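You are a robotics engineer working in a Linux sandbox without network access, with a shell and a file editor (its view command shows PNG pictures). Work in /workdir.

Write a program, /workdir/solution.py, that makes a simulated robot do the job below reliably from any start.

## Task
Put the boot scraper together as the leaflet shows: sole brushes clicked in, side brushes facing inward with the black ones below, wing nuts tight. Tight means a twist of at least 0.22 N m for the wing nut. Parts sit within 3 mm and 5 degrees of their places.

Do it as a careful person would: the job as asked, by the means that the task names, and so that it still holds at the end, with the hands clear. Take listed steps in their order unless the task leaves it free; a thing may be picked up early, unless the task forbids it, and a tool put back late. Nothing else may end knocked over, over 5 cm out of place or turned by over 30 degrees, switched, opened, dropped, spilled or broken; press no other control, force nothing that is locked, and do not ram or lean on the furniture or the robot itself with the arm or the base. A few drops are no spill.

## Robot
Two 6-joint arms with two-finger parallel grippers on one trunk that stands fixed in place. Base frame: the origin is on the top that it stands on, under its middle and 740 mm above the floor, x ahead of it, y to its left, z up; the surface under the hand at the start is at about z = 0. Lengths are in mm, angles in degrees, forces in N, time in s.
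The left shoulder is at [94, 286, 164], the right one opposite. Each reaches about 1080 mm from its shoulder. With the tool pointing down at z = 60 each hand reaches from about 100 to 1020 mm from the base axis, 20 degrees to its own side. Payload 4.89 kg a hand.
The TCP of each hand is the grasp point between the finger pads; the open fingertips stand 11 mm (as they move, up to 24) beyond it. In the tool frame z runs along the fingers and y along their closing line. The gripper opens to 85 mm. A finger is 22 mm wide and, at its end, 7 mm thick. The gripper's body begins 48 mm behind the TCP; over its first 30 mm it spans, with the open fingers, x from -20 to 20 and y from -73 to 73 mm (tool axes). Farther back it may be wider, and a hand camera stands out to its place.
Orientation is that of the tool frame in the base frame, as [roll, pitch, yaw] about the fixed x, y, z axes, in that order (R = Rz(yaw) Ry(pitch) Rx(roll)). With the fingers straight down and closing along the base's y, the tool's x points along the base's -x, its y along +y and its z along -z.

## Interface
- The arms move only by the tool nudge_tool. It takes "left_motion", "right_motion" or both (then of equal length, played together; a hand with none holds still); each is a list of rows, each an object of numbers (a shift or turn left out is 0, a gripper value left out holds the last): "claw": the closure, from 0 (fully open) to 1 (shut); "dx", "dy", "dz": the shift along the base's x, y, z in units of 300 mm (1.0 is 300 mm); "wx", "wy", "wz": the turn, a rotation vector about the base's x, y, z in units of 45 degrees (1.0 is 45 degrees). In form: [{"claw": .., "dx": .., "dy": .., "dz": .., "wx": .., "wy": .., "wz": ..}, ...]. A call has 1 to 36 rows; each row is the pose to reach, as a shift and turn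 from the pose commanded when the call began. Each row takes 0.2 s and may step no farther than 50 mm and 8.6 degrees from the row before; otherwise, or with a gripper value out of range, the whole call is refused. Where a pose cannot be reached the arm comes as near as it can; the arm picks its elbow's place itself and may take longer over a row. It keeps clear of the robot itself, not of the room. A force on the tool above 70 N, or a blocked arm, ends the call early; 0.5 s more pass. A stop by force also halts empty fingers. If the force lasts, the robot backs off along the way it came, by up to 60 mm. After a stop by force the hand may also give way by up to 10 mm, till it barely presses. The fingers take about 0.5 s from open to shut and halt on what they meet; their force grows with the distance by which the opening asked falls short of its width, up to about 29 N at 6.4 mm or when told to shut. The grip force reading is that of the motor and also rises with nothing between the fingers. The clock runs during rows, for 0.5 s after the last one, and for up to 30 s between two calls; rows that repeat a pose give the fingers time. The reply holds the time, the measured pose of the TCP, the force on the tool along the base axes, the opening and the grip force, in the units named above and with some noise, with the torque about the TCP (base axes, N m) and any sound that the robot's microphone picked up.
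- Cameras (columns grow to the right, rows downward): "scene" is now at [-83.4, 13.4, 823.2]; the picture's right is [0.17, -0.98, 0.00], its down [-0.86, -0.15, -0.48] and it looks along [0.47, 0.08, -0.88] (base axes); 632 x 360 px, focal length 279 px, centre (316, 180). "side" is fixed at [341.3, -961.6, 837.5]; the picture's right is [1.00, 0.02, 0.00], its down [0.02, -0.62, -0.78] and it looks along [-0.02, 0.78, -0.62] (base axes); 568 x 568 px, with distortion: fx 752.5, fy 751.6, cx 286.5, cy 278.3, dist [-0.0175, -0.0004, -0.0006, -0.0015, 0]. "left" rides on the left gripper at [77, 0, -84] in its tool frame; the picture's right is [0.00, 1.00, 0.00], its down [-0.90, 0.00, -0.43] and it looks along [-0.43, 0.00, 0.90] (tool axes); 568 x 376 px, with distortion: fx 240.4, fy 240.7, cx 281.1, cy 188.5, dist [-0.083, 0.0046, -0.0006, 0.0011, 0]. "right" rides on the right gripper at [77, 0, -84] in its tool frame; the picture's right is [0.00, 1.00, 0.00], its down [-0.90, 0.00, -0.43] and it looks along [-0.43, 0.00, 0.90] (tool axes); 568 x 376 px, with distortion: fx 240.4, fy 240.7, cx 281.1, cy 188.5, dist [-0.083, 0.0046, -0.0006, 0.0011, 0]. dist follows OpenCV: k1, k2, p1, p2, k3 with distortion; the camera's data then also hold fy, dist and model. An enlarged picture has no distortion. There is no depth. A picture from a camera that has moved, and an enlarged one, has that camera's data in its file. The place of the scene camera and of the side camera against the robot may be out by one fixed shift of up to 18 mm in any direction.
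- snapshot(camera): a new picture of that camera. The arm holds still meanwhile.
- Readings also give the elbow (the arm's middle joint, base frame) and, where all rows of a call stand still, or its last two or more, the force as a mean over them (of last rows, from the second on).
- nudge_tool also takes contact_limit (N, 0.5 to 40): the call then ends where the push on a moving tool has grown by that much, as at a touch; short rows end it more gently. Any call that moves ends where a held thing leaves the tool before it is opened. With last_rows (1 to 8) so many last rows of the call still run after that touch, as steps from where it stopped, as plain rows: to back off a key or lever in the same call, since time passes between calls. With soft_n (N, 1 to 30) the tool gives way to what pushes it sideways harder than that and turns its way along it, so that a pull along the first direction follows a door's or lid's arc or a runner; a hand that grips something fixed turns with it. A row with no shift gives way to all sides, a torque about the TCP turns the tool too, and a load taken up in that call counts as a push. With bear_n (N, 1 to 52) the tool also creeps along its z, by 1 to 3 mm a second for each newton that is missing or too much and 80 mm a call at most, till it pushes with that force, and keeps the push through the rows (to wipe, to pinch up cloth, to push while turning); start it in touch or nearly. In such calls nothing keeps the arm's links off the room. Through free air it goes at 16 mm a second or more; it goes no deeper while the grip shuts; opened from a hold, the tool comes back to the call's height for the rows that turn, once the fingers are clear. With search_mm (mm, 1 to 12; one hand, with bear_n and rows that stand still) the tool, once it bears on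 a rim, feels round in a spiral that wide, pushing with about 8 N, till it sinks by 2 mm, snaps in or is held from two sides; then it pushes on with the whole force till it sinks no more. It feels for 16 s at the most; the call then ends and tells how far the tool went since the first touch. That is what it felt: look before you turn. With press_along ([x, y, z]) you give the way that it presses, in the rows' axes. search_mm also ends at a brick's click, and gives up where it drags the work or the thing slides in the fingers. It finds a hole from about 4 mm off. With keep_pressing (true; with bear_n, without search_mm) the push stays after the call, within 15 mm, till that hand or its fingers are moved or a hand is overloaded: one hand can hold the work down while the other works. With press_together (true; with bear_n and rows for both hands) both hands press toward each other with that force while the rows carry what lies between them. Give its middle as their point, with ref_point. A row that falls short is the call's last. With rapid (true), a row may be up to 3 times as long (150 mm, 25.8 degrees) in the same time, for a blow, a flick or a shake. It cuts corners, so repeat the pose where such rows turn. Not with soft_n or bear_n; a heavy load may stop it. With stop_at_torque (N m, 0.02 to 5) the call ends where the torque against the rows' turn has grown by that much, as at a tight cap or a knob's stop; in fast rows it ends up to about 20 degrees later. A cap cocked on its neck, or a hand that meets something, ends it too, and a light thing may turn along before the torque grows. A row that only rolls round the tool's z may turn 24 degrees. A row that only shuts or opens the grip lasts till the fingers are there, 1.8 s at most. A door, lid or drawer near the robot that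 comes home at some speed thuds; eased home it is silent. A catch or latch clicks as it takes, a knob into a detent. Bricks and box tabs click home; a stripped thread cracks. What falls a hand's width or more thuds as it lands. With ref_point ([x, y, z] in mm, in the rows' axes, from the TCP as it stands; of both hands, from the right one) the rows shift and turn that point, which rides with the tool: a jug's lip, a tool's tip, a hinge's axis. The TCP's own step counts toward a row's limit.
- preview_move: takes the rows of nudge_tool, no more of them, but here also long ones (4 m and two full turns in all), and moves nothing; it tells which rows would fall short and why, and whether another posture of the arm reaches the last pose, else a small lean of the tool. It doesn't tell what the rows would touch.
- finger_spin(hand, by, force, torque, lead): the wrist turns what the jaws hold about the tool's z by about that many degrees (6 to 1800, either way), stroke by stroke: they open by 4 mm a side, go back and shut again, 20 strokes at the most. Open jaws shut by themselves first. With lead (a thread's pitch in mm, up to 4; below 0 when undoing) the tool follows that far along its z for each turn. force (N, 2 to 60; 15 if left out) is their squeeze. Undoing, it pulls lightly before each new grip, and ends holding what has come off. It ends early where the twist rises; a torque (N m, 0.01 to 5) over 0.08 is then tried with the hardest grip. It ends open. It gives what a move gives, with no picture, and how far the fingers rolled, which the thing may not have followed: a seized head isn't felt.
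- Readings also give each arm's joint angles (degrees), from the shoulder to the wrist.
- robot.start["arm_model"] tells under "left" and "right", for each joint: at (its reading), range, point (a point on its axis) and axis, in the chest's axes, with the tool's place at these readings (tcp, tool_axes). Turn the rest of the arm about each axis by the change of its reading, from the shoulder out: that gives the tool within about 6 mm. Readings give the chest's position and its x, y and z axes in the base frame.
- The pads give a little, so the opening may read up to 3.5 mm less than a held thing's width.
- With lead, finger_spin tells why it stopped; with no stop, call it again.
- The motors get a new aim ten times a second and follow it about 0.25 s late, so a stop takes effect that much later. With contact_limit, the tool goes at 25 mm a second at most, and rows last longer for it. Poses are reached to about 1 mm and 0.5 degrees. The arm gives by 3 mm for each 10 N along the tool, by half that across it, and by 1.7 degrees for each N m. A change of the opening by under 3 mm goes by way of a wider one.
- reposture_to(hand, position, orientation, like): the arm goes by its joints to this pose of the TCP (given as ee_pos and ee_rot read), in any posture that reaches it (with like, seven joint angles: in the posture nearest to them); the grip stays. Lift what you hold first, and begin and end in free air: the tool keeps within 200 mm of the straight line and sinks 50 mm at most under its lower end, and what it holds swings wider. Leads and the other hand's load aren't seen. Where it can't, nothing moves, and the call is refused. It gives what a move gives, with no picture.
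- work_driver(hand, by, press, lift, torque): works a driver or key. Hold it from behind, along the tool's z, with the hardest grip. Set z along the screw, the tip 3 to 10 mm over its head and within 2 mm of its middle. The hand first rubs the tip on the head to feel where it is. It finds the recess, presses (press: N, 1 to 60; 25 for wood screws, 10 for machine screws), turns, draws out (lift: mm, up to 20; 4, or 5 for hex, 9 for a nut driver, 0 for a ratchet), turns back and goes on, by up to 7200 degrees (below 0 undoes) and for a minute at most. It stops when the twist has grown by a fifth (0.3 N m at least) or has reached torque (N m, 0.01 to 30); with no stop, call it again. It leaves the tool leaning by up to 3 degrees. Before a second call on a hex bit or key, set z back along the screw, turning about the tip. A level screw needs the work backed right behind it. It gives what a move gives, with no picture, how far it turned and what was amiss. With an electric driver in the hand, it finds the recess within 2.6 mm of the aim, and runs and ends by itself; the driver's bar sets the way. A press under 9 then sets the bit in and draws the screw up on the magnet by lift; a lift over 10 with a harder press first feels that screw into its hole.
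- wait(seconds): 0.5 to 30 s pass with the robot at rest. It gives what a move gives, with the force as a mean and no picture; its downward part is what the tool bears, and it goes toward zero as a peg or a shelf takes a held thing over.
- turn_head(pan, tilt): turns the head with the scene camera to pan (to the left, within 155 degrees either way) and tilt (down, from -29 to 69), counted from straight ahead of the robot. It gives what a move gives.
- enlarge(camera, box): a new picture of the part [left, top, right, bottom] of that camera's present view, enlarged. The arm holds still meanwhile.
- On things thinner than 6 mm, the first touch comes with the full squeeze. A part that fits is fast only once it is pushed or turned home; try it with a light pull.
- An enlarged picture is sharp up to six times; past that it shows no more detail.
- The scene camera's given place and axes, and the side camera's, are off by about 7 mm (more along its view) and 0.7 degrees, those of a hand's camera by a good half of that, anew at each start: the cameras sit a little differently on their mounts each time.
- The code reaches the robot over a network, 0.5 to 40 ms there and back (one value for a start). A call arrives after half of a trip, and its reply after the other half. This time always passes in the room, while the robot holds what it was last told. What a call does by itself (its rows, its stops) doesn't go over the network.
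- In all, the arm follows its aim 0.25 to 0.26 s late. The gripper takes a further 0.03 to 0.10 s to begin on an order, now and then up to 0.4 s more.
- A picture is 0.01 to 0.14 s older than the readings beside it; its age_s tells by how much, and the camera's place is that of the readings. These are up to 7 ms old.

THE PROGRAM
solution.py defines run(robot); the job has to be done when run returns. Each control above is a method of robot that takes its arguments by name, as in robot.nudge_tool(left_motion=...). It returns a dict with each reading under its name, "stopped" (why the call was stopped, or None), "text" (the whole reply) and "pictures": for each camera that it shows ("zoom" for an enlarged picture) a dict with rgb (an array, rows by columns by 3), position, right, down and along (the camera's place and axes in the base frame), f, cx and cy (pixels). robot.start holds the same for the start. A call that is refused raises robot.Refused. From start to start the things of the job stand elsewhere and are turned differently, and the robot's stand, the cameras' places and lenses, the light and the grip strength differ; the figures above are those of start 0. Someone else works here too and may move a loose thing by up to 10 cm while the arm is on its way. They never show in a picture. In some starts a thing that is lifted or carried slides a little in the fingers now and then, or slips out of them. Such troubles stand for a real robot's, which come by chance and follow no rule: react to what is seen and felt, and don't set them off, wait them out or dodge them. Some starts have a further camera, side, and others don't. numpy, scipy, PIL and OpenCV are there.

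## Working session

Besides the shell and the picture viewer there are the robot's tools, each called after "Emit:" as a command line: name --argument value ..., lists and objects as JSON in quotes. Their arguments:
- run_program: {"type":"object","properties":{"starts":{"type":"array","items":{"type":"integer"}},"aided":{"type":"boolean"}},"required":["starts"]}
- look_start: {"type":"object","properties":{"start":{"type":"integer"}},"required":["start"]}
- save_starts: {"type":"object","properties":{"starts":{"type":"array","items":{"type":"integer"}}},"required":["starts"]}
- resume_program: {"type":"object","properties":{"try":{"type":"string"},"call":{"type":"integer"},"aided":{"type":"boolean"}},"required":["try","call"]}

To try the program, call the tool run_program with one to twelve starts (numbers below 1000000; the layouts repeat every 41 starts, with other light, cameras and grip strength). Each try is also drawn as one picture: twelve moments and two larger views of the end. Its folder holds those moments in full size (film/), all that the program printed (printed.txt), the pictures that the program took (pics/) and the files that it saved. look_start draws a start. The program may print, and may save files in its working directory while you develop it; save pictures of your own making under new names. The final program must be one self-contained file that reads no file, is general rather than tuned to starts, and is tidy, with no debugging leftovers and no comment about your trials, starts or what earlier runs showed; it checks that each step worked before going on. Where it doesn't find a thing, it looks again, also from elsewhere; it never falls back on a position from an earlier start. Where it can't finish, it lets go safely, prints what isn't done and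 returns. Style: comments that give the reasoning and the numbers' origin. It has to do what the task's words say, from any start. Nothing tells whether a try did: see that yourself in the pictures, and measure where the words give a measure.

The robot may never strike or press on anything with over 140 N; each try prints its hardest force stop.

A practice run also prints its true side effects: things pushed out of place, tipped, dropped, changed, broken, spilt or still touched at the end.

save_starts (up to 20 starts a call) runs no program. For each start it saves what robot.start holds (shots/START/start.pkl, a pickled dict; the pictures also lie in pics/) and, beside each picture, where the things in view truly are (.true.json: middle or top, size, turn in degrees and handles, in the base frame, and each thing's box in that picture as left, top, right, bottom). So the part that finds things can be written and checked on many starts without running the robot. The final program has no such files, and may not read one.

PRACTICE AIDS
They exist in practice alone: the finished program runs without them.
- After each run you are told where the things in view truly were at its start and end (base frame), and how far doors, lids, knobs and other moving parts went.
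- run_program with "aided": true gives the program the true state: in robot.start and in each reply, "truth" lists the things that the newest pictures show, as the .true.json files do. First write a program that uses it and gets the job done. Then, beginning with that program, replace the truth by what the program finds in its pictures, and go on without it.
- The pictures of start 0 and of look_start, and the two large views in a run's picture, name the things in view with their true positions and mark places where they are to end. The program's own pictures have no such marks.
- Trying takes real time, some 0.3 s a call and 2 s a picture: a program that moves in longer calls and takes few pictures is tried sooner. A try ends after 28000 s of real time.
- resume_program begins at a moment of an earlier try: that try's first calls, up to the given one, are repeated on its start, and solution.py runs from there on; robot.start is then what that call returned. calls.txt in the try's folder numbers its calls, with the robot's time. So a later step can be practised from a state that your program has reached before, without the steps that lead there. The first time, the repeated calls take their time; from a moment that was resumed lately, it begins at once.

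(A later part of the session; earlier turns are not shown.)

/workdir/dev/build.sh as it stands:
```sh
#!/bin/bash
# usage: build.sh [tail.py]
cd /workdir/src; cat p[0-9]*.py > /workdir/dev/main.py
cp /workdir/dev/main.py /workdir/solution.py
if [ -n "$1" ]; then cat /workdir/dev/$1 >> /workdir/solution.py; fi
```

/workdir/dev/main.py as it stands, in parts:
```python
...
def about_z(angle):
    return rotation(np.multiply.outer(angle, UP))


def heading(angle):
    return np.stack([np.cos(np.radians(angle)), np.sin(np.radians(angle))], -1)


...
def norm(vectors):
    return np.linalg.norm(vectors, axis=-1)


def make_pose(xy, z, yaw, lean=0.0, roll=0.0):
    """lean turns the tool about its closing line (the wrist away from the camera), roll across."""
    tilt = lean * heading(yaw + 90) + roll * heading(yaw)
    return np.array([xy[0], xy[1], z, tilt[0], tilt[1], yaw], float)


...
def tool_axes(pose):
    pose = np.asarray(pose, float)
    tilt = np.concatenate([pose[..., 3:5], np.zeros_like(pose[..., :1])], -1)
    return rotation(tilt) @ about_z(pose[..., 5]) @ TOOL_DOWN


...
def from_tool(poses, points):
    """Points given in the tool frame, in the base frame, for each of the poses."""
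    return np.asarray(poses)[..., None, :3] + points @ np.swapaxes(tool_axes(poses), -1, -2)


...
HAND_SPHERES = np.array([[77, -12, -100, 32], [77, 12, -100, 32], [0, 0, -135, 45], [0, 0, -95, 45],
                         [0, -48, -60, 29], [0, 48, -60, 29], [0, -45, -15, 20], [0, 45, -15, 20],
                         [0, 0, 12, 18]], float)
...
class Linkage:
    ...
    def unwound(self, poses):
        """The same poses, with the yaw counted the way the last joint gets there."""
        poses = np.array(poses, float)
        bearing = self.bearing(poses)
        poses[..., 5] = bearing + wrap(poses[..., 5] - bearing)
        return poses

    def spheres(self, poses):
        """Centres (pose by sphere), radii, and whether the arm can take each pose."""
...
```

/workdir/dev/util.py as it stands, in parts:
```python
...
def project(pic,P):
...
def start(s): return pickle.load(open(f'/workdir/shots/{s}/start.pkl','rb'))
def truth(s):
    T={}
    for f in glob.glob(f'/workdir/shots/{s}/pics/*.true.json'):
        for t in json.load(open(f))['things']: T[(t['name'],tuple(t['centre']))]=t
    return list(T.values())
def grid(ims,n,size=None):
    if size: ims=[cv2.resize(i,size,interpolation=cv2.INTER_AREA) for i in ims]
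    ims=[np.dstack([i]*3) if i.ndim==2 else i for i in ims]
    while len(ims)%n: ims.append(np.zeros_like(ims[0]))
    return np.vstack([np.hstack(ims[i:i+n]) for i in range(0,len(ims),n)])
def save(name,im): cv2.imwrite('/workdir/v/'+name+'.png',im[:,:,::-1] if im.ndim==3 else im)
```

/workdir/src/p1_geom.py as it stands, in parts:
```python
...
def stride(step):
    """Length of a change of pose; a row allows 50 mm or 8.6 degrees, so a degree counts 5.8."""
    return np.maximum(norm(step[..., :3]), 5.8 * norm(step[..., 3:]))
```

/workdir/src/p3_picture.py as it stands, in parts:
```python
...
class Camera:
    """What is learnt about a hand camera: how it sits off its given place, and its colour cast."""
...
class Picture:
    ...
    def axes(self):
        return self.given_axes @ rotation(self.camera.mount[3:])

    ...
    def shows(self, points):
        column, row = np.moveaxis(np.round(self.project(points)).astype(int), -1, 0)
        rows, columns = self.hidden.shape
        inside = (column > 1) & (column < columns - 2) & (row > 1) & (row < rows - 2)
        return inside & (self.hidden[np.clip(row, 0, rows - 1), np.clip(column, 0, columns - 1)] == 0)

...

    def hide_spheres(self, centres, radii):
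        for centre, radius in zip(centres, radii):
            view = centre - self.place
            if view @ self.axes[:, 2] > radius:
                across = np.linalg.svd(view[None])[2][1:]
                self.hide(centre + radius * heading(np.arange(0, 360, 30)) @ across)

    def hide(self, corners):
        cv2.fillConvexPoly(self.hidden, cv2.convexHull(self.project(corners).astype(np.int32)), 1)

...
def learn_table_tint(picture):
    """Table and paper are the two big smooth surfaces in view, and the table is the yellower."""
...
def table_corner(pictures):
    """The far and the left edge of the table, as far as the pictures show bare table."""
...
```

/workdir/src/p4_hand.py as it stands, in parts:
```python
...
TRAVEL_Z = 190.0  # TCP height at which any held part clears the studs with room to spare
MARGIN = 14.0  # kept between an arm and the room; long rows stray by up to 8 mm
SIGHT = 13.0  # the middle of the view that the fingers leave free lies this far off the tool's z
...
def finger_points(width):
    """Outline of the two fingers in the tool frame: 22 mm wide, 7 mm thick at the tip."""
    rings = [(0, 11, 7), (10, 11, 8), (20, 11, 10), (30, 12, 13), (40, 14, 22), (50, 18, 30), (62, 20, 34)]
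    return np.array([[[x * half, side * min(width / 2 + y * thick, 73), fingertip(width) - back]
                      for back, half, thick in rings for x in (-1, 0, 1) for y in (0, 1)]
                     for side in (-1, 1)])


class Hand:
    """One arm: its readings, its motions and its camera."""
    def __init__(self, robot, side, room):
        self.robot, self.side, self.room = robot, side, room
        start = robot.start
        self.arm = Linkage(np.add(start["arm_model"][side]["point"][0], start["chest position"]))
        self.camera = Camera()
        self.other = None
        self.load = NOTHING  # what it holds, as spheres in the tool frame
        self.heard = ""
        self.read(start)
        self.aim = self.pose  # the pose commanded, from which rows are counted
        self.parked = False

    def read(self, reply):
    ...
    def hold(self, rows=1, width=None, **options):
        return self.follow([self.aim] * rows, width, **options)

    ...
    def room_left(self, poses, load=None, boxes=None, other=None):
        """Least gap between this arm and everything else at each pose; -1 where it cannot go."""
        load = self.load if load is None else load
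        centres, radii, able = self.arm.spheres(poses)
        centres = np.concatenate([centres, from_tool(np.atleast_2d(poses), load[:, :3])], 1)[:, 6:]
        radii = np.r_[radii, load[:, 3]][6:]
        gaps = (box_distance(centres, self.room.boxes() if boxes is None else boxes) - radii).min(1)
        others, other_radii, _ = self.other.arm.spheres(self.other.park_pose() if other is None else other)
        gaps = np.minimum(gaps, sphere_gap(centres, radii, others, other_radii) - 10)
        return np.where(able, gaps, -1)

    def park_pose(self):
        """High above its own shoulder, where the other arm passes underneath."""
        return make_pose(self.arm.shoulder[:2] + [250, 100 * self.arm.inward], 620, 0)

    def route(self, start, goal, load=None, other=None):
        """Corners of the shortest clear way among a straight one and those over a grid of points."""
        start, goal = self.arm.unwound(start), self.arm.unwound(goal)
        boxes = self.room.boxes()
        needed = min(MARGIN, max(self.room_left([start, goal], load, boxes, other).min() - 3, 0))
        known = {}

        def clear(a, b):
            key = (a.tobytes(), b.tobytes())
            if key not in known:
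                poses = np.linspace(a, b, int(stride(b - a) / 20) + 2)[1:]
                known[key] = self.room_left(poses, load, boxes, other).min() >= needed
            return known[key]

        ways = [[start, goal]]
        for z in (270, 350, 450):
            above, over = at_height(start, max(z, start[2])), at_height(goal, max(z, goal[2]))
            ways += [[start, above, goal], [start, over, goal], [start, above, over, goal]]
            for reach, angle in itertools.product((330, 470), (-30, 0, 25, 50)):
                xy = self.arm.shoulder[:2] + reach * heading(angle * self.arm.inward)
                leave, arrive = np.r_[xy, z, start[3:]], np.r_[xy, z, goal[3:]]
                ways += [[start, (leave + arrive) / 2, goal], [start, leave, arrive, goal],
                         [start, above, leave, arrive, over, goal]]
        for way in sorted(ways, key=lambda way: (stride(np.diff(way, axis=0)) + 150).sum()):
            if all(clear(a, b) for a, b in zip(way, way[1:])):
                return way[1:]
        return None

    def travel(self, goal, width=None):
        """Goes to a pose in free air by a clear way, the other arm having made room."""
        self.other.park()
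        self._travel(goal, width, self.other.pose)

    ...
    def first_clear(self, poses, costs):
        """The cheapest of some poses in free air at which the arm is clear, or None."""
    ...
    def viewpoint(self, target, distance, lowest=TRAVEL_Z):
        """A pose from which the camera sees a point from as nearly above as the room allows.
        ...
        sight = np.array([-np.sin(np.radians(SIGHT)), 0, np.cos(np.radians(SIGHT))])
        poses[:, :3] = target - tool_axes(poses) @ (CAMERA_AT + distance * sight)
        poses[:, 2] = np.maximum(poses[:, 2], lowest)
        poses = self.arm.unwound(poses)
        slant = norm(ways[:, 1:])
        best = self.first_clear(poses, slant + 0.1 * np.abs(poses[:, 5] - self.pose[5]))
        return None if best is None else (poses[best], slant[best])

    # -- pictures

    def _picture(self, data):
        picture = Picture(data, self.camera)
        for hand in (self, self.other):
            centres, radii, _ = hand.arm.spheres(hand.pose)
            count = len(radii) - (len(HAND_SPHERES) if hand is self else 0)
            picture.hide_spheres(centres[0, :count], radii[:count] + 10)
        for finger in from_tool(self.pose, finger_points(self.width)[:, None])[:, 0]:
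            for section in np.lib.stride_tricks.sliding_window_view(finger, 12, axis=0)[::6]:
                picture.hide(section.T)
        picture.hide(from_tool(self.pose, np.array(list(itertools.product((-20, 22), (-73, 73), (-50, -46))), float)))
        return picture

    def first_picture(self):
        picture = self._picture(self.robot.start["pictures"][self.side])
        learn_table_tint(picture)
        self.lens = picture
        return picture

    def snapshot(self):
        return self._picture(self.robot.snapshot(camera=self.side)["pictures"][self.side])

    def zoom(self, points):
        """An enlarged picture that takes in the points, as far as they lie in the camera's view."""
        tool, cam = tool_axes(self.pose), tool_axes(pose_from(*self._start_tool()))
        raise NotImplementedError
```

```bash
cd /workdir/src
python - <<'E'
s=open('p4_hand.py').read()
i=s.index('    # -- pictures')
s=s[:i]+'''    # -- pictures

    def picture_from(self, data, pose=None):
        """A picture with the places marked in which the arms and the own fingers hide the table."""
        pose = self.pose if pose is None else pose
        picture = Picture(data, self.camera)
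        centres, radii, _ = self.arm.spheres(pose)
        picture.hide_spheres(centres[0, :-len(HAND_SPHERES)], radii + 12)
        centres, radii, _ = self.other.arm.spheres(self.other.pose)
        picture.hide_spheres(centres[0], radii + 12)
        for finger in from_tool(pose, finger_points(self.width).reshape(-1, 3)).reshape(2, -1, 6, 3):
            for lower, upper in zip(finger, finger[1:]):
                picture.hide(np.r_[lower, upper])
        picture.hide(from_tool(pose, np.array(list(itertools.product((-20, 24), (-73, 73), (-52, -46))), float)))
        return picture

    def view(self, pose):
        """What the camera would take in at a pose, as a picture whose colours mean nothing."""
        data = self.robot.start["pictures"][self.side]
        turn = tool_axes(pose) @ tool_axes(self.first_pose).T
        moved = {axis: turn @ data[axis] for axis in ("right", "down", "along")}
        moved["position"] = pose[:3] + turn @ (data["position"] - self.first_pose[:3])
        return self.picture_from({**data, **moved}, pose)

    def snapshot(self):
        return self.picture_from(self.robot.snapshot(camera=self.side)["pictures"][self.side])

    def zoom(self, points):
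        """An enlarged picture that takes in the points, as far as they lie in the camera's view."""
        view = self.view(self.pose)
        size = np.array(view.rgb.shape[1::-1], float)
        pixels = np.clip(view.project(np.reshape(points, (-1, 3))), 0, size)
        low, high = pixels.min(0), pixels.max(0)
        extent = np.minimum(np.maximum(high - low, size / 6), size)  # sharp up to six times
        low = np.clip((low + high - extent) / 2, 0, size - extent)
        frame = [int(value) for value in np.r_[low, low + extent]]
        return self.picture_from(self.robot.enlarge(camera=self.side, box=frame)["pictures"]["zoom"])

'''
s=s.replace("""        self.aim = self.pose  # the pose commanded, from which rows are counted
""","""        self.first_pose = self.pose
        self.aim = self.pose  # the pose commanded, from which rows are counted
""")
open('p4_hand.py','w').write(s)
E
cat > p5_things.py <<'E'

# ---------------------------------------------------------------- the kit

@dataclass(frozen=True)
class Kind:
    """Sizes as measured on the parts; the fingers always close across the width."""
    name: str
    length: float
    width: float
    height: float
    opening: float  # of the fingers on their way down
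    tips: float  # height of the fingertips over the part's underside in the grip


# The tips keep above the fences (6 high), the bar's slots (20) and the sole brushes beside
# the black side brushes (8); sleeves and nuts are held low, where they stay upright best.
SOLE = Kind("sole brush", 130, 36, 36, 52, 5.0)
BAR = Kind("scraper bar", 130, 12, 42, 30, 17.5)
SLEEVE = Kind("sleeve", 18, 18, 28, 36, 4.0)
BLACK = Kind("black side brush", 156, 53, 26, 66, 11.0)
YELLOW = Kind("yellow side brush", 156, 53, 26, 66, 11.0)
NUT = Kind("wing nut", 39, 17, 21, 34, 3.0)
KIT = {SOLE: 2, BAR: 1, SLEEVE: 4, BLACK: 2, YELLOW: 2, NUT: 4}

# In the frame of the base: x along its long side, y away from the end with the bar's slots.
PLATE_SIZE, PLATE_TOP, STUD_TOP = (244, 200), 13.0, 100.4
STUDS = np.array([[-95, -35], [-95, 65], [95, -35], [95, 65]], float)


@dataclass
class Thing:
    """A part or the base. yaw runs along its length; a side brush's bristles point left of it."""
    kind: Kind
    xy: np.ndarray
    yaw: float
    z: float = 0.0  # of its underside
    score: float = 0.0

    def points(self, local):
        """Points given in the thing's own frame, in the robot's."""
        return np.r_[self.xy, self.z] + np.asarray(local, float) @ about_z(self.yaw).T

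    def corners(self, spare=0.0):
        half = np.array([self.kind.length / 2 + spare, self.kind.width / 2 + spare])
        return self.points(list(itertools.product(*np.outer(half, (-1, 1)), (0, self.kind.height))))

    def box(self):
        return box(self.xy, self.yaw, self.kind.length, self.kind.width, self.z + self.kind.height)


BASE = Kind("base", *PLATE_SIZE, PLATE_TOP, 0, 0)


def stud_tops(base):
    return base.points(np.c_[STUDS, np.full(4, STUD_TOP)])


class Room:
    """All that the arms have to keep clear of, as boxes."""

    def __init__(self):
        self.corner = None  # of the table; walls rise right behind its far and its left edge
        self.fixtures = []
        self.base = None
        self.loose = []

    def boxes(self, without=None):
        far, left = self.corner + 8
        boxes = [box((far + 500, 0), 0, 1000, 5000, 5000), box((0, left + 500), 0, 5000, 1000, 5000),
                 box((0, 0), 0, 150, 150, 135), box((-60, 0), 0, 170, 130, 900)]  # the head's mast
        boxes += self.fixtures + [part.box() for part in self.loose if part is not without]
        if self.base:
            # The base is taken to be as full as it will be at the end.
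            full = [((0, 0), *PLATE_SIZE, PLATE_TOP), ((0, 21), 98, 130, 50), ((0, -81), 144, 24, 56),
                    ((-81.5, 15), 53, 156, 94), ((81.5, 15), 53, 156, 94)]
            full += [(stud, 34, 34, 115) for stud in STUDS]
            boxes += [box(self.base.points([*xy, 0]), self.base.yaw, *size) for xy, *size in full]
        return np.array(boxes)

E
cat > /workdir/dev/tail_collect.py <<'E'

import pickle, time
OUT=open('log.txt','w',buffering=1)
NAMES={'sole brush':SOLE,'scraper bar':BAR,'spacer sleeve':SLEEVE,'stiff side brush':BLACK,'soft side brush':YELLOW,'wing nut':NUT,'scraper base':BASE}
def thing_of(t):
    k=NAMES[t['name']]
    return Thing(k,np.array(t['centre'][:2],float),t['yaw']-(90 if k in (SOLE,BLACK,YELLOW) else 0),t['foot_top_z'][0])
class Spy:
    def __init__(s,robot): s.r=robot; s.start=robot.start; s.Refused=robot.Refused; s.truth={}; s.note(robot.start)
    def note(s,r):
        for t in r.get('truth',[]):
            if t['name'] in NAMES: s.truth[(t['name'],round(t['centre'][0]/8),round(t['centre'][1]/8))]=t
        s.last=r
    def __getattr__(s,n):
        def f(**k):
            r=getattr(s.r,n)(**k); s.note(r); return r
        return f
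def pack(p,hand,tag,**k):
    return dict(tag=tag,side=hand.side,pose=hand.pose,other=hand.other.pose,width=hand.width,img=cv2.imencode('.jpg',p.rgb,[cv2.IMWRITE_JPEG_QUALITY,98,cv2.IMWRITE_JPEG_SAMPLING_FACTOR,cv2.IMWRITE_JPEG_SAMPLING_FACTOR_444])[1],hidden=np.packbits(p.hidden),
      place=p.given_place,axes=p.given_axes,focal=p.focal,centre=p.centre,dist=p.distortion,**k)
def run(robot):
    robot=Spy(robot); D=[]
    room=Room(); L,R=Hand(robot,'left',room),Hand(robot,'right',room); L.other,R.other=R,L
    first=[h.picture_from(robot.start['pictures'][h.side]) for h in (L,R)]
    for p,h in zip(first,(L,R)): learn_table_tint(p); D.append(pack(p,h,'first'))
    room.corner=table_corner(first); print('corner',room.corner,file=OUT)
    try:
        for h in (L,R):
            for x,y in ([(520,room.corner[1]-170),(520,room.corner[1]-430),(225,room.corner[1]-430),(225,room.corner[1]-170)] if h is L else [(225,room.corner[1]-690),(520,room.corner[1]-690),(520,room.corner[1]-950),(225,room.corner[1]-950)]):
                t0=time.process_time()
                T=np.array([x,y,20.]); v=h.viewpoint(T,400,300)
                print(h.side,x,y,v,file=OUT)
                if v is None: continue
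                h.travel(v[0]); print('  at',np.round(h.pose,1),h.reply['time_s'],time.process_time()-t0,file=OUT)
                D.append(pack(h.snapshot(),h,'survey'))
                p=h.zoom(T+[[a*190,b*190,0] for a in (-1,1) for b in (-1,1)]); print('  zoom',p.rgb.shape,p.focal,file=OUT)
                D.append(pack(p,h,'surveyzoom'))
        things=[]
        for t in robot.truth.values():
            t=thing_of(t)
            if not any(o.kind is t.kind and norm(o.xy-t.xy)<10 for o in things): things.append(t)
        room.base=[t for t in things if t.kind is BASE][0]; room.loose=[t for t in things if t.kind is not BASE]
        far,left=room.corner
        room.fixtures=[box((far-215+15*i+100,y),0,200,450,21*(i+1)) for i in range(13) for y in (left-465,left-1150)]
        for h in (R,L):
            for yaw,lean,z in ((-100,0,200),(-30,25,200),(30,-10,260),(100,13,190)):
                c=[make_pose(room.base.xy+heading(yaw+dy)*(77-(z+84-100)*np.tan(np.radians(SIGHT-lean)))+heading(a)*r,z+dz,yaw+dy,lean) for dy in (0,-20,20) for r in (0,50,100) for a in range(0,360,60) for dz in (0,60)]
                cost=[abs(dy)+r+dz for dy in (0,-20,20) for r in (0,50,100) for a in range(0,360,60) for dz in (0,60)]
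                c=h.arm.unwound(c); i=h.first_clear(c,cost); print('cal',h.side,yaw,None if i is None else cost[i],file=OUT)
                if i is None: continue
                h.travel(c[i]); D.append(pack(h.snapshot(),h,'base'))
                view=h.view(h.pose)
                for k,s in enumerate(stud_tops(room.base)):
                    if view.shows(s): D.append(pack(h.zoom([s]),h,'stud',k=k))
            for t in sorted(room.loose,key=lambda t:t.xy[1]):
                if (t.xy[1]>room.base.xy[1])!=(h is L): continue
                yaws=range(0,360,30) if t.kind is SLEEVE else (t.yaw,t.yaw+180)
                c=[make_pose(t.xy,TRAVEL_Z,y,l,r) for y in yaws for l in (0,-15,15,-30,30) for r in (0,-15,15)]
                c=h.arm.unwound(c); cost=norm(c[:,3:5])+.05*np.abs(c[:,5]-h.pose[5]); i=h.first_clear(c,cost)
                print('look',h.side,t.kind.name,t.xy,None if i is None else np.round(c[i]),file=OUT)
                if i is None: continue
                try: h.travel(c[i],t.kind.opening)
                except Trouble as e: print(e,h.reply['text'],file=OUT); continue
                D.append(pack(h.snapshot(),h,'look',kind=t.kind.name,xy=t.xy,yaw=t.yaw))
                D.append(pack(h.zoom(t.corners(15)),h,'lookzoom',kind=t.kind.name,xy=t.xy,yaw=t.yaw))
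        R.travel(make_pose((300,-100),300,0),85) 
        if 'side' in robot.start['pictures']:
            S=Picture(robot.start['pictures']['side'],Camera())
            for yaw,w in ((0,85),(90,66),(90,34)):
                R.travel(make_pose((300,-100),300,yaw),w); R.hold(1,w)
                u=S.project(R.pose[:3]+[0,0,60]); b=np.clip(np.r_[u-90,u+90],0,567).astype(int).tolist()
                try: D.append(pack(Picture(robot.enlarge(camera='side',box=b)['pictures']['zoom'],Camera()),R,'grip'))
                except robot.Refused as e: print(e,file=OUT)
        print(robot.preview_move(right_motion=[dict(dx=-.8,dy=-.9,dz=-.8),dict(dx=3.)]),file=OUT)
    finally:
        pickle.dump(dict(pics=D,truth=list(robot.truth.values())),open('data.pkl','wb'))
        print('cpu',time.process_time(),file=OUT)
E
/workdir/dev/build.sh tail_collect.py; cd /workdir/dev; cat > t3.py <<'E'
from util import *
import main as M, time
np.set_printoptions(precision=1,suppress=True,linewidth=150)
class Rb: pass
ims=[]
for k in range(20):
    r=Rb(); r.start=start(k); room=M.Room()
    L,R=M.Hand(r,'left',room),M.Hand(r,'right',room); L.other,R.other=R,L
    t=time.time()
    first=[h.picture_from(r.start['pictures'][h.side]) for h in (L,R)]
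    for p in first: M.learn_table_tint(p)
    room.corner=M.table_corner(first)
    t1=time.time()
    b=[t for t in truth(k) if t['name']=='scraper base'][0]['centre']
    print(k,room.corner,room.corner[1]-b[1],L.room_left(L.pose,other=R.pose),R.room_left(R.pose,other=L.pose),len(R.route(R.pose,R.park_pose(),other=L.pose)),len(L.route(L.pose,L.park_pose(),other=R.pose)),'%.2f %.2f'%(t1-t,time.time()-t1),[(None if v is None else v[1]) for v in [L.viewpoint(np.array([x,room.corner[1]-y,20]),400,300) for x in (225,520) for y in (170,430)]])
    if k in (0,3,5,18):
        for p in first:
            im=p.rgb.copy(); im[p.hidden>0,0]+=60; ims.append(im)
save('a',grid(ims,2))
E
python t3.py
```

```text
0 [696. 588.] 464.0 [60.9] [101.2] 1 1 0.28 0.04 [np.float64(0.0), np.float64(0.0), np.float64(0.0), np.float64(0.0)]
1 [736. 744.] 468.0 [85.2] [98.5] 1 1 0.23 0.04 [np.float64(0.0), np.float64(0.0), np.float64(0.0), np.float64(0.0)]
2 [744. 540.] 457.0 [20.9] [133.1] 1 1 0.18 0.03 [np.float64(0.0), np.float64(0.0), np.float64(0.0), np.float64(0.0)]
3 [736. 784.] 406.0 [52.8] [116.9] 1 2 0.18 0.04 [np.float64(0.0), np.float64(0.0), np.float64(0.0), np.float64(0.0)]
4 [736. 740.] 460.0 [35.5] [154.] 1 1 0.28 0.04 [np.float64(0.0), np.float64(0.0), np.float64(0.0), np.float64(0.0)]
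5 [732. 736.] 452.0 [8.2] [134.] 1 1 0.19 0.03 [np.float64(0.0), np.float64(0.0), np.float64(0.0), np.float64(0.0)]
6 [728. 532.] 464.0 [-1.5] [172.8] 1 1 0.20 0.03 [np.float64(0.0), np.float64(0.0), np.float64(0.0), np.float64(0.0)]
7 [732.  534.2] 449.2079999999987 [32.8] [140.2] 1 1 0.17 0.02 [np.float64(0.0), np.float64(0.0), np.float64(0.0), np.float64(0.0)]
8 [748. 536.] 450.0 [3.5] [143.6] 1 1 0.24 0.04 [np.float64(0.0), np.float64(0.0), np.float64(0.0), np.float64(0.0)]
9 [684. 584.] 459.0 [0.8] [155.3] 1 1 0.19 0.02 [np.float64(0.0), np.float64(0.0), np.float64(0.0), np.float64(0.0)]
10 [736. 536.] 449.0 [34.4] [123.8] 1 1 0.17 0.02 [np.float64(0.0), np.float64(0.0), np.float64(0.0), np.float64(0.0)]
11 [688. 592.] 462.0 [46.9] [133.2] 1 1 0.18 0.02 [np.float64(0.0), np.float64(0.0), np.float64(0.0), np.float64(0.0)]
12 [732. 728.] 450.0 [40.2] [158.4] 1 1 0.17 0.02 [np.float64(0.0), np.float64(0.0), np.float64(0.0), np.float64(0.0)]
13 [736. 540.] 464.0 [42.6] [151.5] 1 1 0.20 0.03 [np.float64(0.0), np.float64(0.0), np.float64(0.0), np.float64(0.0)]
14 [732. 536.] 447.0 [23.1] [83.9] 1 1 0.20 0.03 [np.float64(0.0), np.float64(0.0), np.float64(0.0), np.float64(0.0)]
15 [688. 588.] 452.0 [11.5] [147.4] 1 1 0.18 0.02 [np.float64(0.0), np.float64(0.0), np.float64(0.0), np.float64(0.0)]
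16 [728. 632.] 458.0 [27.9] [140.7] 1 1 0.19 0.03 [np.float64(0.0), np.float64(0.0), np.float64(0.0), np.float64(0.0)]
17 [740. 532.] 449.0 [27.4] [134.2] 1 1 0.20 0.04 [np.float64(0.0), np.float64(0.0), np.float64(0.0), np.float64(0.0)]
18 [736. 848.] 460.0 [50.8] [50.8] 1 2 0.34 0.12 [np.float64(0.0), np.float64(0.0), np.float64(0.0), np.float64(0.0)]
19 [744. 536.] 466.0 [9.5] [134.] 1 1 0.26 0.04 [np.float64(0.0), np.float64(0.0), np.float64(0.0), np.float64(0.0)]
```

View /workdir/v/a.png

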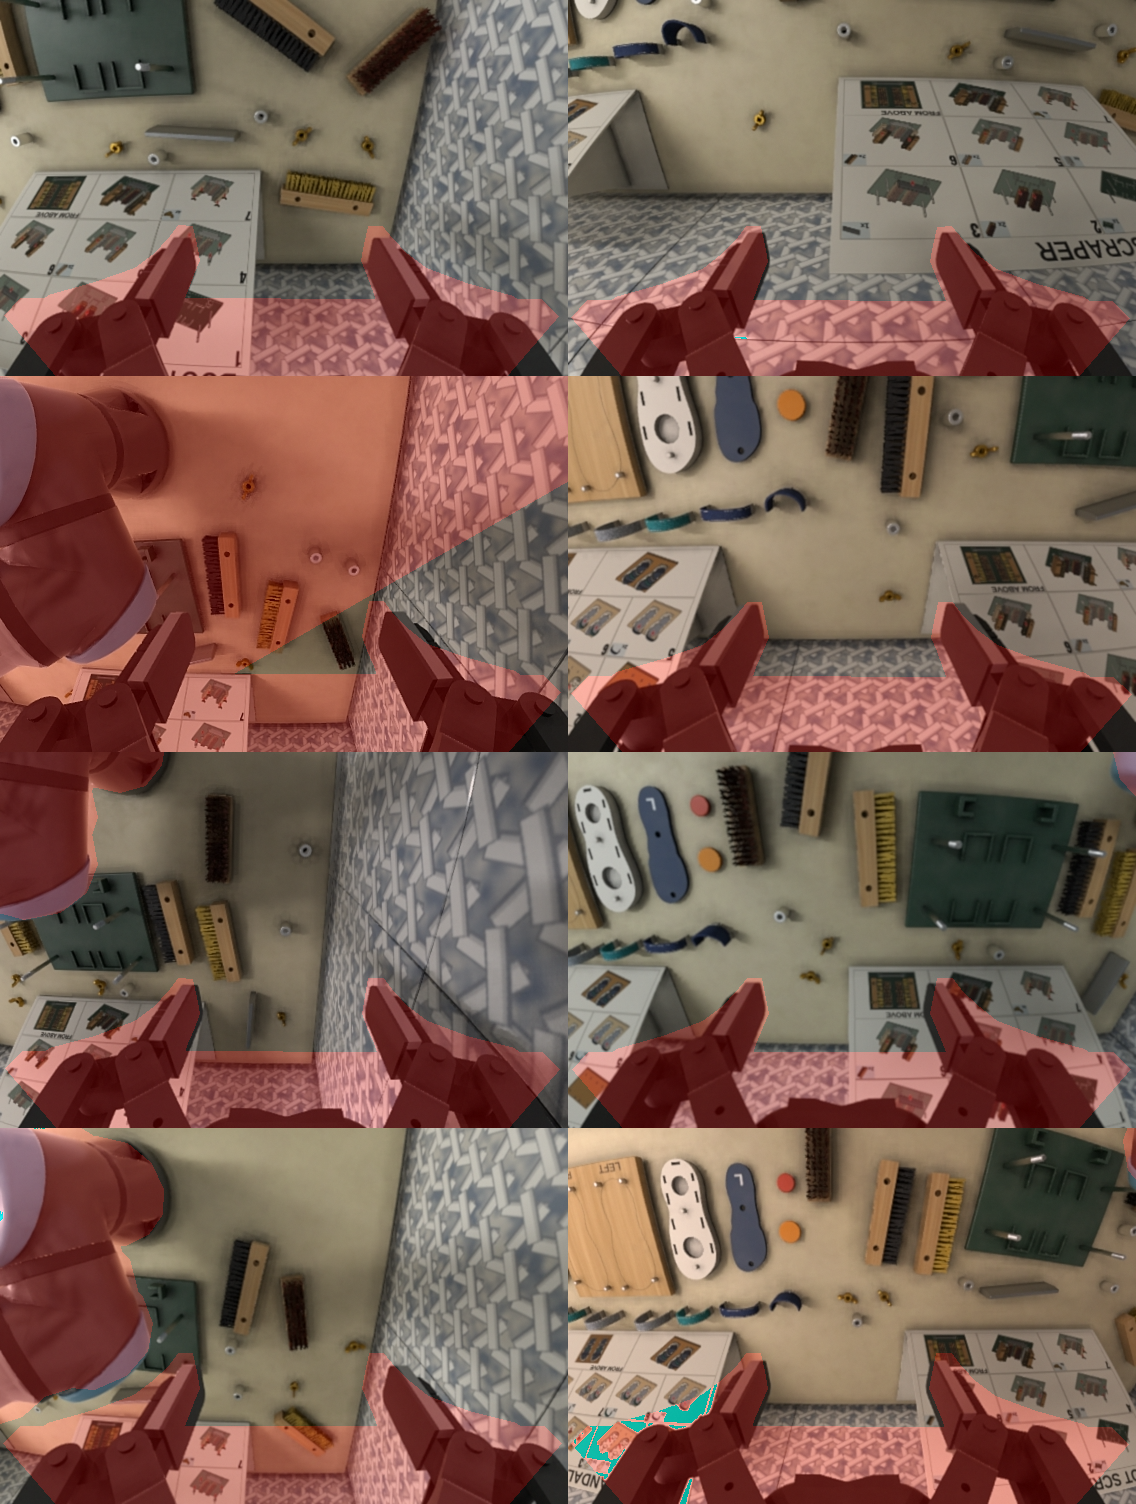

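```bash
cd /workdir/src
python - <<'E'
s=open('p3_picture.py').read()
a=s.index('    def hide_spheres'); b=s.index('    def hide(self')
s=s[:a]+'''    def rays(self, pixels):
        lens = np.array([[self.focal[0], 0, self.centre[0]], [0, self.focal[1], self.centre[1]], [0, 0, 1]])
        flat = cv2.undistortPoints(np.reshape(pixels, (-1, 1, 2)).astype(float), lens, self.distortion)[:, 0]
        rays = np.c_[flat, np.ones(len(flat))] @ self.axes.T
        return (rays / norm(rays)[:, None]).reshape(*np.shape(pixels)[:-1], 3)

    def hide_spheres(self, centres, radii):
        rows, columns = self.hidden.shape
        coarse = np.stack(np.meshgrid(np.linspace(0, columns, 72), np.linspace(0, rows, 48)), -1)
        views = centres - self.place
        hit = self.rays(coarse) @ views.T > np.sqrt(np.maximum(norm(views) ** 2 - radii ** 2, 1))
        self.hidden |= cv2.resize(hit.any(-1).astype(np.uint8), (columns, rows))

'''+s[b:]
open('p3_picture.py','w').write(s)
s=open('p4_hand.py').read()
s=s.replace("picture.hide_spheres(centres[0, :-len(HAND_SPHERES)], radii + 12)","picture.hide_spheres(centres[0, :-12], radii[:-12] + 12)  # the last twelve are behind the lens")
s=s.replace("        picture.hide(from_tool(pose, np.array(list(itertools.product((-20, 24), (-73, 73), (-52, -46))), float)))\n","")
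s=s.replace("return np.where(able, gaps, -1)","return np.where(able, gaps, -np.inf)").replace("at each pose; -1 where it cannot go","at each pose that it can take")
s=s.replace("""        needed = min(MARGIN, max(self.room_left([start, goal], load, boxes, other).min() - 3, 0))
""","""        ends = np.array([start, goal])
        tight = np.maximum(self.room_left(ends, load, boxes, other), -15) - 3
""").replace("""                known[key] = self.room_left(poses, load, boxes, other).min() >= needed
""","""                # Near an end that lies closer to something, the margin grows from what is there.
                needed = np.minimum(MARGIN, (tight + 0.1 * stride(poses[:, None] - ends)).min(1))
                known[key] = (self.room_left(poses, load, boxes, other) >= needed).all()
""")
open('p4_hand.py','w').write(s)
E
/workdir/dev/build.sh tail_collect.py; cd /workdir/dev; python t3.py
```

```text
0 [696. 588.] 464.0 [60.9] [101.2] 1 1 0.26 0.04 [np.float64(0.0), np.float64(0.0), np.float64(0.0), np.float64(0.0)]
1 [736. 744.] 468.0 [85.2] [98.5] 1 1 0.26 0.04 [np.float64(0.0), np.float64(0.0), np.float64(0.0), np.float64(0.0)]
2 [744. 540.] 457.0 [20.9] [133.1] 1 1 0.24 0.03 [np.float64(0.0), np.float64(0.0), np.float64(0.0), np.float64(0.0)]
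3 [744. 840.] 462.0 [86.6] [116.9] 1 2 0.25 0.06 [np.float64(0.0), np.float64(0.0), np.float64(0.0), np.float64(0.0)]
4 [736. 740.] 460.0 [35.5] [154.] 1 1 0.25 0.04 [np.float64(0.0), np.float64(0.0), np.float64(0.0), np.float64(0.0)]
5 [736. 736.] 452.0 [8.2] [134.] 1 1 0.25 0.04 [np.float64(0.0), np.float64(0.0), np.float64(0.0), np.float64(0.0)]
6 [728. 532.] 464.0 [-1.5] [172.8] 1 1 0.23 0.04 [np.float64(0.0), np.float64(0.0), np.float64(0.0), np.float64(0.0)]
7 [732.  534.2] 449.2079999999987 [32.8] [140.2] 1 1 0.23 0.04 [np.float64(0.0), np.float64(0.0), np.float64(0.0), np.float64(0.0)]
8 [748. 536.] 450.0 [3.5] [143.6] 1 1 0.27 0.05 [np.float64(0.0), np.float64(0.0), np.float64(0.0), np.float64(0.0)]
9 [684. 584.] 459.0 [0.8] [155.3] 1 1 0.27 0.05 [np.float64(0.0), np.float64(0.0), np.float64(0.0), np.float64(0.0)]
10 [736. 536.] 449.0 [34.4] [123.8] 1 1 0.28 0.05 [np.float64(0.0), np.float64(0.0), np.float64(0.0), np.float64(0.0)]
11 [688. 592.] 462.0 [46.9] [133.2] 1 1 0.27 0.04 [np.float64(0.0), np.float64(0.0), np.float64(0.0), np.float64(0.0)]
12 [732. 728.] 450.0 [40.2] [158.4] 1 1 0.27 0.04 [np.float64(0.0), np.float64(0.0), np.float64(0.0), np.float64(0.0)]
13 [736. 540.] 464.0 [42.6] [151.5] 1 1 0.25 0.04 [np.float64(0.0), np.float64(0.0), np.float64(0.0), np.float64(0.0)]
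14 [732. 536.] 447.0 [23.1] [83.9] 1 1 0.25 0.04 [np.float64(0.0), np.float64(0.0), np.float64(0.0), np.float64(0.0)]
15 [688. 588.] 452.0 [11.5] [147.4] 1 1 0.26 0.04 [np.float64(0.0), np.float64(0.0), np.float64(0.0), np.float64(0.0)]
16 [728. 632.] 458.0 [27.9] [140.7] 1 1 0.22 0.03 [np.float64(0.0), np.float64(0.0), np.float64(0.0), np.float64(0.0)]
17 [740. 532.] 449.0 [27.4] [134.2] 1 1 0.20 0.03 [np.float64(0.0), np.float64(0.0), np.float64(0.0), np.float64(0.0)]
18 [756. 848.] 460.0 [50.8] [50.8] 1 2 0.28 0.08 [np.float64(0.0), np.float64(0.0), np.float64(0.0), np.float64(0.0)]
19 [744. 536.] 466.0 [9.5] [134.] 1 1 0.21 0.03 [np.float64(0.0), np.float64(0.0), np.float64(0.0), np.float64(0.0)]
```

Emit:
run_program --starts '[0,18]' --aided true

```text
start 0: the program ran to its end; ended at 99 s after 125 calls; force stops 0; side effects: none; picture: runs/012_start0/film.png
truly, at the start (base frame, mm): scraper base middle [263.0, 124.0, 50.0], turned -90.0 degrees; scraper bar middle [418.0, 242.0, 21.0], turned -94.0 degrees; stiff side brush middle [271.0, 364.0, 13.0], turned -34.0 degrees; soft side brush middle [521.0, 453.0, 13.0], turned 170.0 degrees; stiff side brush middle [297.0, -140.0, 13.0], turned 91.0 degrees; soft side brush middle [255.0, -59.0, 13.0], turned -86.0 degrees; spacer sleeve middle [456.0, 175.0, 14.0], turned 67.0 degrees; spacer sleeve middle [394.0, 345.0, 14.0], turned 56.0 degrees; spacer sleeve middle [420.0, -71.0, 14.0], turned 32.0 degrees; spacer sleeve middle [368.0, -279.0, 14.0], turned -115.0 degrees; sole brush middle [307.0, 525.0, 18.0], turned -136.0 degrees; sole brush middle [236.0, -225.0, 18.0], turned -79.0 degrees; wing nut middle [425.0, 405.0, 10.0], turned 134.0 degrees; wing nut middle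 [441.0, 511.0, 10.0], turned 24.0 degrees; wing nut middle [442.0, 101.0, 10.0], turned 128.0 degrees; wing nut middle [547.0, -215.0, 10.0], turned 149.0 degrees
truly, at the end (base frame, mm): scraper base middle [263.0, 124.0, 50.0], turned -90.0 degrees; scraper bar middle [418.0, 242.0, 21.0], turned -94.0 degrees; stiff side brush middle [271.0, 364.0, 13.0], turned -34.0 degrees; soft side brush middle [521.0, 453.0, 13.0], turned 170.0 degrees; stiff side brush middle [297.0, -140.0, 13.0], turned 91.0 degrees; soft side brush middle [255.0, -59.0, 13.0], turned -86.0 degrees; spacer sleeve middle [456.0, 175.0, 14.0], turned 67.0 degrees; spacer sleeve middle [394.0, 345.0, 14.0], turned 56.0 degrees; spacer sleeve middle [420.0, -71.0, 14.0], turned 32.0 degrees; spacer sleeve middle [368.0, -279.0, 14.0], turned -115.0 degrees; sole brush middle [307.0, 525.0, 18.0], turned -136.0 degrees; sole brush middle [236.0, -225.0, 18.0], turned -79.0 degrees; wing nut middle [425.0, 405.0, 10.0], turned 134.0 degrees; wing nut middle [441.0, 511.0, 10.0], turned 24.0 degrees; wing nut middle [442.0, 101.0, 10.0], turned 128.0 degrees; wing nut middle [547.0, -215.0, 10.0], turned 149.0 degrees

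start 18: the program ran to its end; ended at 101 s after 123 calls; force stops 0; side effects: none; picture: runs/012_start18/film.png
truly, at the start (base frame, mm): scraper base middle [285.0, 388.0, 50.0], turned -96.0 degrees; scraper bar middle [442.0, 369.0, 21.0], turned -84.0 degrees; stiff side brush middle [209.0, 599.0, 13.0], turned -105.0 degrees; soft side brush middle [553.0, 717.0, 13.0], turned 132.0 degrees; stiff side brush middle [321.0, 120.0, 13.0], turned 83.0 degrees; soft side brush middle [336.0, 203.0, 13.0], turned 87.0 degrees; spacer sleeve middle [432.0, 268.0, 14.0], turned 149.0 degrees; spacer sleeve middle [322.0, 571.0, 14.0], turned -121.0 degrees; spacer sleeve middle [432.0, 575.0, 14.0], turned 95.0 degrees; spacer sleeve middle [505.0, 72.0, 14.0], turned -117.0 degrees; sole brush middle [255.0, 687.0, 18.0], turned -83.0 degrees; sole brush middle [234.0, 10.0, 18.0], turned -91.0 degrees; wing nut middle [424.0, 690.0, 10.0], turned 177.0 degrees; wing nut middle [325.0, 800.0, 10.0], turned 104.0 degrees; wing nut middle [463.0, 54.0, 10.0], turned -107.0 degrees; wing nut middle [461.0, 122.0, 10.0], turned -140.0 degrees
truly, at the end (base frame, mm): scraper base middle [285.0, 388.0, 50.0], turned -96.0 degrees; scraper bar middle [442.0, 369.0, 21.0], turned -84.0 degrees; stiff side brush middle [209.0, 599.0, 13.0], turned -105.0 degrees; soft side brush middle [553.0, 717.0, 13.0], turned 132.0 degrees; stiff side brush middle [321.0, 120.0, 13.0], turned 83.0 degrees; soft side brush middle [336.0, 203.0, 13.0], turned 87.0 degrees; spacer sleeve middle [432.0, 268.0, 14.0], turned 149.0 degrees; spacer sleeve middle [322.0, 571.0, 14.0], turned -121.0 degrees; spacer sleeve middle [432.0, 575.0, 14.0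], turned 95.0 degrees; spacer sleeve middle [505.0, 72.0, 14.0], turned -117.0 degrees; sole brush middle [255.0, 687.0, 18.0], turned -83.0 degrees; sole brush middle [234.0, 10.0, 18.0], turned -91.0 degrees; wing nut middle [424.0, 690.0, 10.0], turned 177.0 degrees; wing nut middle [325.0, 800.0, 10.0], turned 104.0 degrees; wing nut middle [463.0, 54.0, 10.0], turned -107.0 degrees; wing nut middle [461.0, 122.0, 10.0], turned -140.0 degrees
```

```bash
cd /workdir; cat runs/012_start18/log.txt | cut -c1-900; grep -E "look|cal|cpu" runs/012_start0/log.txt; ls -la runs/012_start0/data.pkl; cat >> dev/util.py <<'E'
def unpack(d,cams):
    import main as M
    p=M.Picture.__new__(M.Picture)
    p.rgb=cv2.imdecode(d['img'],1); p.camera=cams[d['side']]
    p.given_place,p.given_axes,p.focal,p.centre,p.distortion=d['place'],d['axes'],d['focal'],d['centre'],d['dist']
    p.hidden=np.unpackbits(d['hidden'])[:p.rgb.shape[0]*p.rgb.shape[1]].reshape(p.rgb.shape[:2])
    p.meta=d; return p
NAMES={'sole brush':'SOLE','scraper bar':'BAR','spacer sleeve':'SLEEVE','stiff side brush':'BLACK','soft side brush':'YELLOW','wing nut':'NUT','scraper base':'BASE'}
def thing_of(t):
    import main as M
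    k=getattr(M,NAMES[t['name']])
    return M.Thing(k,np.array(t['centre'][:2],float),t['yaw']-(90 if k in (M.SOLE,M.BLACK,M.YELLOW) else 0),t['foot_top_z'][0])
def load(path):
    import main as M
    D=pickle.load(open(path,'rb')); cams={'left':M.Camera(),'right':M.Camera()}
    P=[unpack(d,cams) for d in D['pics']]
    for p in P:
        if p.meta['tag']=='first': M.learn_table_tint(p)
    things=[]
    for t in D['truth']:
        t=thing_of(t)
        if not any(o.kind is t.kind and np.linalg.norm(o.xy-t.xy)<10 for o in things): things.append(t)
    return P,things,cams
E
cd dev; python -c "
from util import *
P,T,c=load('../runs/012_start0/data.pkl')
print([(p.rgb.shape,round(p.focal[0])) for p in P if p.meta['tag'] in ('grip','lookzoom','surveyzoom')])
save('a',grid([p.rgb for p in P if p.meta['tag']=='grip'],3))
"
```

```text
corner [756. 848.]
left 520 678.0 (array([5.76130606e+02, 6.78000000e+02, 3.20831683e+02, 7.96020419e-16,
       1.30000000e+01, 7.10542736e-15]), np.float64(0.0))
  at [5.776e+02 6.772e+02 3.169e+02 1.000e-01 1.320e+01 2.000e-01] 5.9 0.10240278000000003
  zoom (377, 568, 3) [368. 368.]
left 520 418.0 (array([ 5.76130606e+02,  4.18000000e+02,  3.20831683e+02,  7.96020419e-16,
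        1.30000000e+01, -1.24344979e-14]), np.float64(0.0))
  at [5.791e+02 4.169e+02 3.178e+02 3.000e-01 1.290e+01 2.000e-01] 7.8 0.07167028999999991
  zoom (377, 568, 3) [366.9 366.9]
left 225 418.0 (array([2.81130606e+02, 4.18000000e+02, 3.20831683e+02, 7.96020419e-16,
       1.30000000e+01, 7.10542736e-15]), np.float64(0.0))
  at [ 2.825e+02  4.156e+02  3.170e+02 -0.000e+00  1.280e+01  2.000e-01] 10.0 0.05856353900000011
  zoom (377, 568, 3) [367.5 367.5]
left 225 678.0 (array([ 2.81130606e+02,  6.78000000e+02,  3.20831683e+02,  7.96020419e-16,
        1.30000000e+01, -7.10542736e-15]), np.float64(0.0))
  at [ 2.752e+02  6.819e+02  3.177e+02 -0.000e+00  1.290e+01  2.000e-01] 12.7 0.06419247699999997
  zoom (377, 568, 3) [369.7 369.7]
right 225 158.0 (array([2.81130606e+02, 1.58000000e+02, 3.20831683e+02, 7.96020419e-16,
       1.30000000e+01, 7.10542736e-15]), np.float64(0.0))
  at [ 2.794e+02  1.585e+02  3.234e+02 -1.000e-01  1.320e+01  2.000e-01] 19.6 0.10401401499999996
  zoom (377, 568, 3) [375.5 375.5]
right 520 158.0 (array([572.74551666, 138.80220195, 320.83168337,   4.44626186,
        12.21600407, -20.        ]), np.float64(0.0))
  at [572.2 139.6 321.9   4.6  12.4 -20. ] 21.7 0.07404871000000002
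  zoom (377, 568, 3) [309.6 309.6]
right 520 -102.0 (array([ 572.74551666, -121.19779805,  320.83168337,    4.44626186,
         12.21600407,  -20.        ]), np.float64(0.0))
  at [ 572.1 -120.9  321.8    4.6   12.2  -19.9] 23.8 0.07590680999999977
  zoom (377, 568, 3) [309.6 309.6]
right 225 -102.0 (array([ 277.74551666, -121.19779805,  320.83168337,    4.44626186,
         12.21600407,  -20.        ]), np.float64(0.0))
  at [ 276.9 -120.3  321.     4.5   12.1  -19.9] 26.0 0.06446055000000017
  zoom (377, 568, 3) [310.7 310.7]
cal right -100 100
cal right -30 0
cal right 30 70
cal right 100 None
look right sole brush [234.  10.] [234.  10. 190.   0.   0.  -1.]
look right wing nut [463.  54.] [463.  54. 190.   0.   0.  73.]
look right sleeve [505.  72.] [505.  72. 190.   0.   0.  60.]
look right black side brush [321. 120.] [321. 120. 190.   0.   0.  -7.]
look right wing nut [461. 122.] [461. 122. 190.   0.   0.  40.]
look right yellow side brush [336. 203.] [336. 203. 190.   0.   0.  -3.]
look right sleeve [432. 268.] [432. 268. 190.   0.   0.   0.]
look right scraper bar [442. 369.] [442. 369. 190.   2. -15. -84.]
cal left -100 0
cal left -30 0
cal left 30 0
cal left 100 70
look left sleeve [322. 571.] [322. 571. 190.   0.   0.  90.]
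look left sleeve [432. 575.] [432. 575. 190.   0.   0.  90.]
look left black side brush [209. 599.] [209. 599. 190. -14.   4. 165.]
look left sole brush [255. 687.] [255. 687. 190.   0.  -0. 187.]
look left wing nut [424. 690.] [424. 690. 190.  -0.   0. 177.]
look left yellow side brush [553. 717.] [553. 717. 190.   0.   0.  42.]
look left wing nut [325. 800.] [325. 800. 190.  15.   4. 104.]
{'stopped': None, 'text': "right hand would fall short: row 1, 2 (row 1: the arm would meet the robot's body; short by 185.0 mm and 0.0 degrees; no clear posture reaches the last pose from here)", 'right hand would fall short': "row 1, 2 (row 1: the arm would meet the robot's body; short by 185.0 mm and 0.0 degrees; no clear posture reaches the last pose from here)", 'truth': [{'name': 'scraper base', 'centre': [285.0, 388.0, 50.0], 'size': [244.0, 200.0, 100.0], 'yaw': -96.0, 'tilt': 0, 'foot_top_z': [0.0, 101.0]}, {'name': 'scraper bar', 'centre': [442.0, 369.0, 21.0], 'size': [130.0, 12.0, 42.0], 'yaw': -84.0, 'tilt': 0, 'foot_top_z': [0.0, 42.0]}, {'name': 'stiff side brush', 'centre': [209.0, 599.0, 13.0], 'size': [53.0, 156.0, 26.0], 'yaw': -105.0, 'tilt': 0, 'foot_top_z': [0.0, 26.0]}, {'name': 'soft side brush', 'centre': [553.0, 717.0, 13.0], 'size': [53.0, 156.0, 26.0], 'yaw': 
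cpu 5.799753709
cal right -100 0
cal right -30 0
cal right 30 0
cal right 100 0
look right sleeve [ 368. -279.] [ 368. -279.  190.    0.    0.   90.]
look right sole brush [ 236. -225.] [ 236. -225.  190.    0.    0.   11.]
look right wing nut [ 547. -215.] [ 547. -215.  190.    0.    0.  -31.]
look right black side brush [ 297. -140.] [ 297. -140.  190.    0.    0.    1.]
look right sleeve [420. -71.] [420. -71. 190.   0.   0.  -0.]
look right yellow side brush [255. -59.] [255. -59. 190.   0.   0.   4.]
look right wing nut [442. 101.] [442. 101. 190.   0.   0. -52.]
cal left -100 0
cal left -30 0
cal left 30 0
cal left 100 0
look left sleeve [456. 175.] [456. 175. 190.   0.   0.  90.]
look left scraper bar [418. 242.] [418. 242. 190.   0.   0.  86.]
look left sleeve [394. 345.] [394. 345. 190.   0.   0.  90.]
look left black side brush [271. 364.] [271. 364. 190.   0.   0.  56.]
look left wing nut [425. 405.] [425. 405. 190.  -0.   0. 134.]
look left yellow side brush [521. 453.] [521. 453. 190.  15.  -3.  80.]
look left wing nut [441. 511.] [441. 511. 190.  20.  -8.  24.]
look left sole brush [307. 525.] [307. 525. 190.  11.  10. 134.]
cpu 5.984496112
-rw-r--r-- 1 agent agent 9751345 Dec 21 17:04 runs/012_start0/data.pkl
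[((377, 568, 3), 307), ((377, 568, 3), 309), ((377, 568, 3), 309), ((377, 568, 3), 311), ((377, 568, 3), 374), ((377, 568, 3), 373), ((377, 568, 3), 369), ((377, 568, 3), 372), ((377, 568, 3), 1423), ((377, 568, 3), 592), ((377, 568, 3), 1377), ((377, 568, 3), 537), ((377, 568, 3), 1379), ((377, 568, 3), 523), ((377, 568, 3), 1399), ((377, 568, 3), 1420), ((377, 568, 3), 577), ((377, 568, 3), 1379), ((377, 568, 3), 530), ((377, 568, 3), 1379), ((377, 568, 3), 460), ((377, 568, 3), 1129), ((377, 568, 3), 520), ((568, 568, 3), 2368), ((568, 568, 3), 2368), ((568, 568, 3), 2368)]
```

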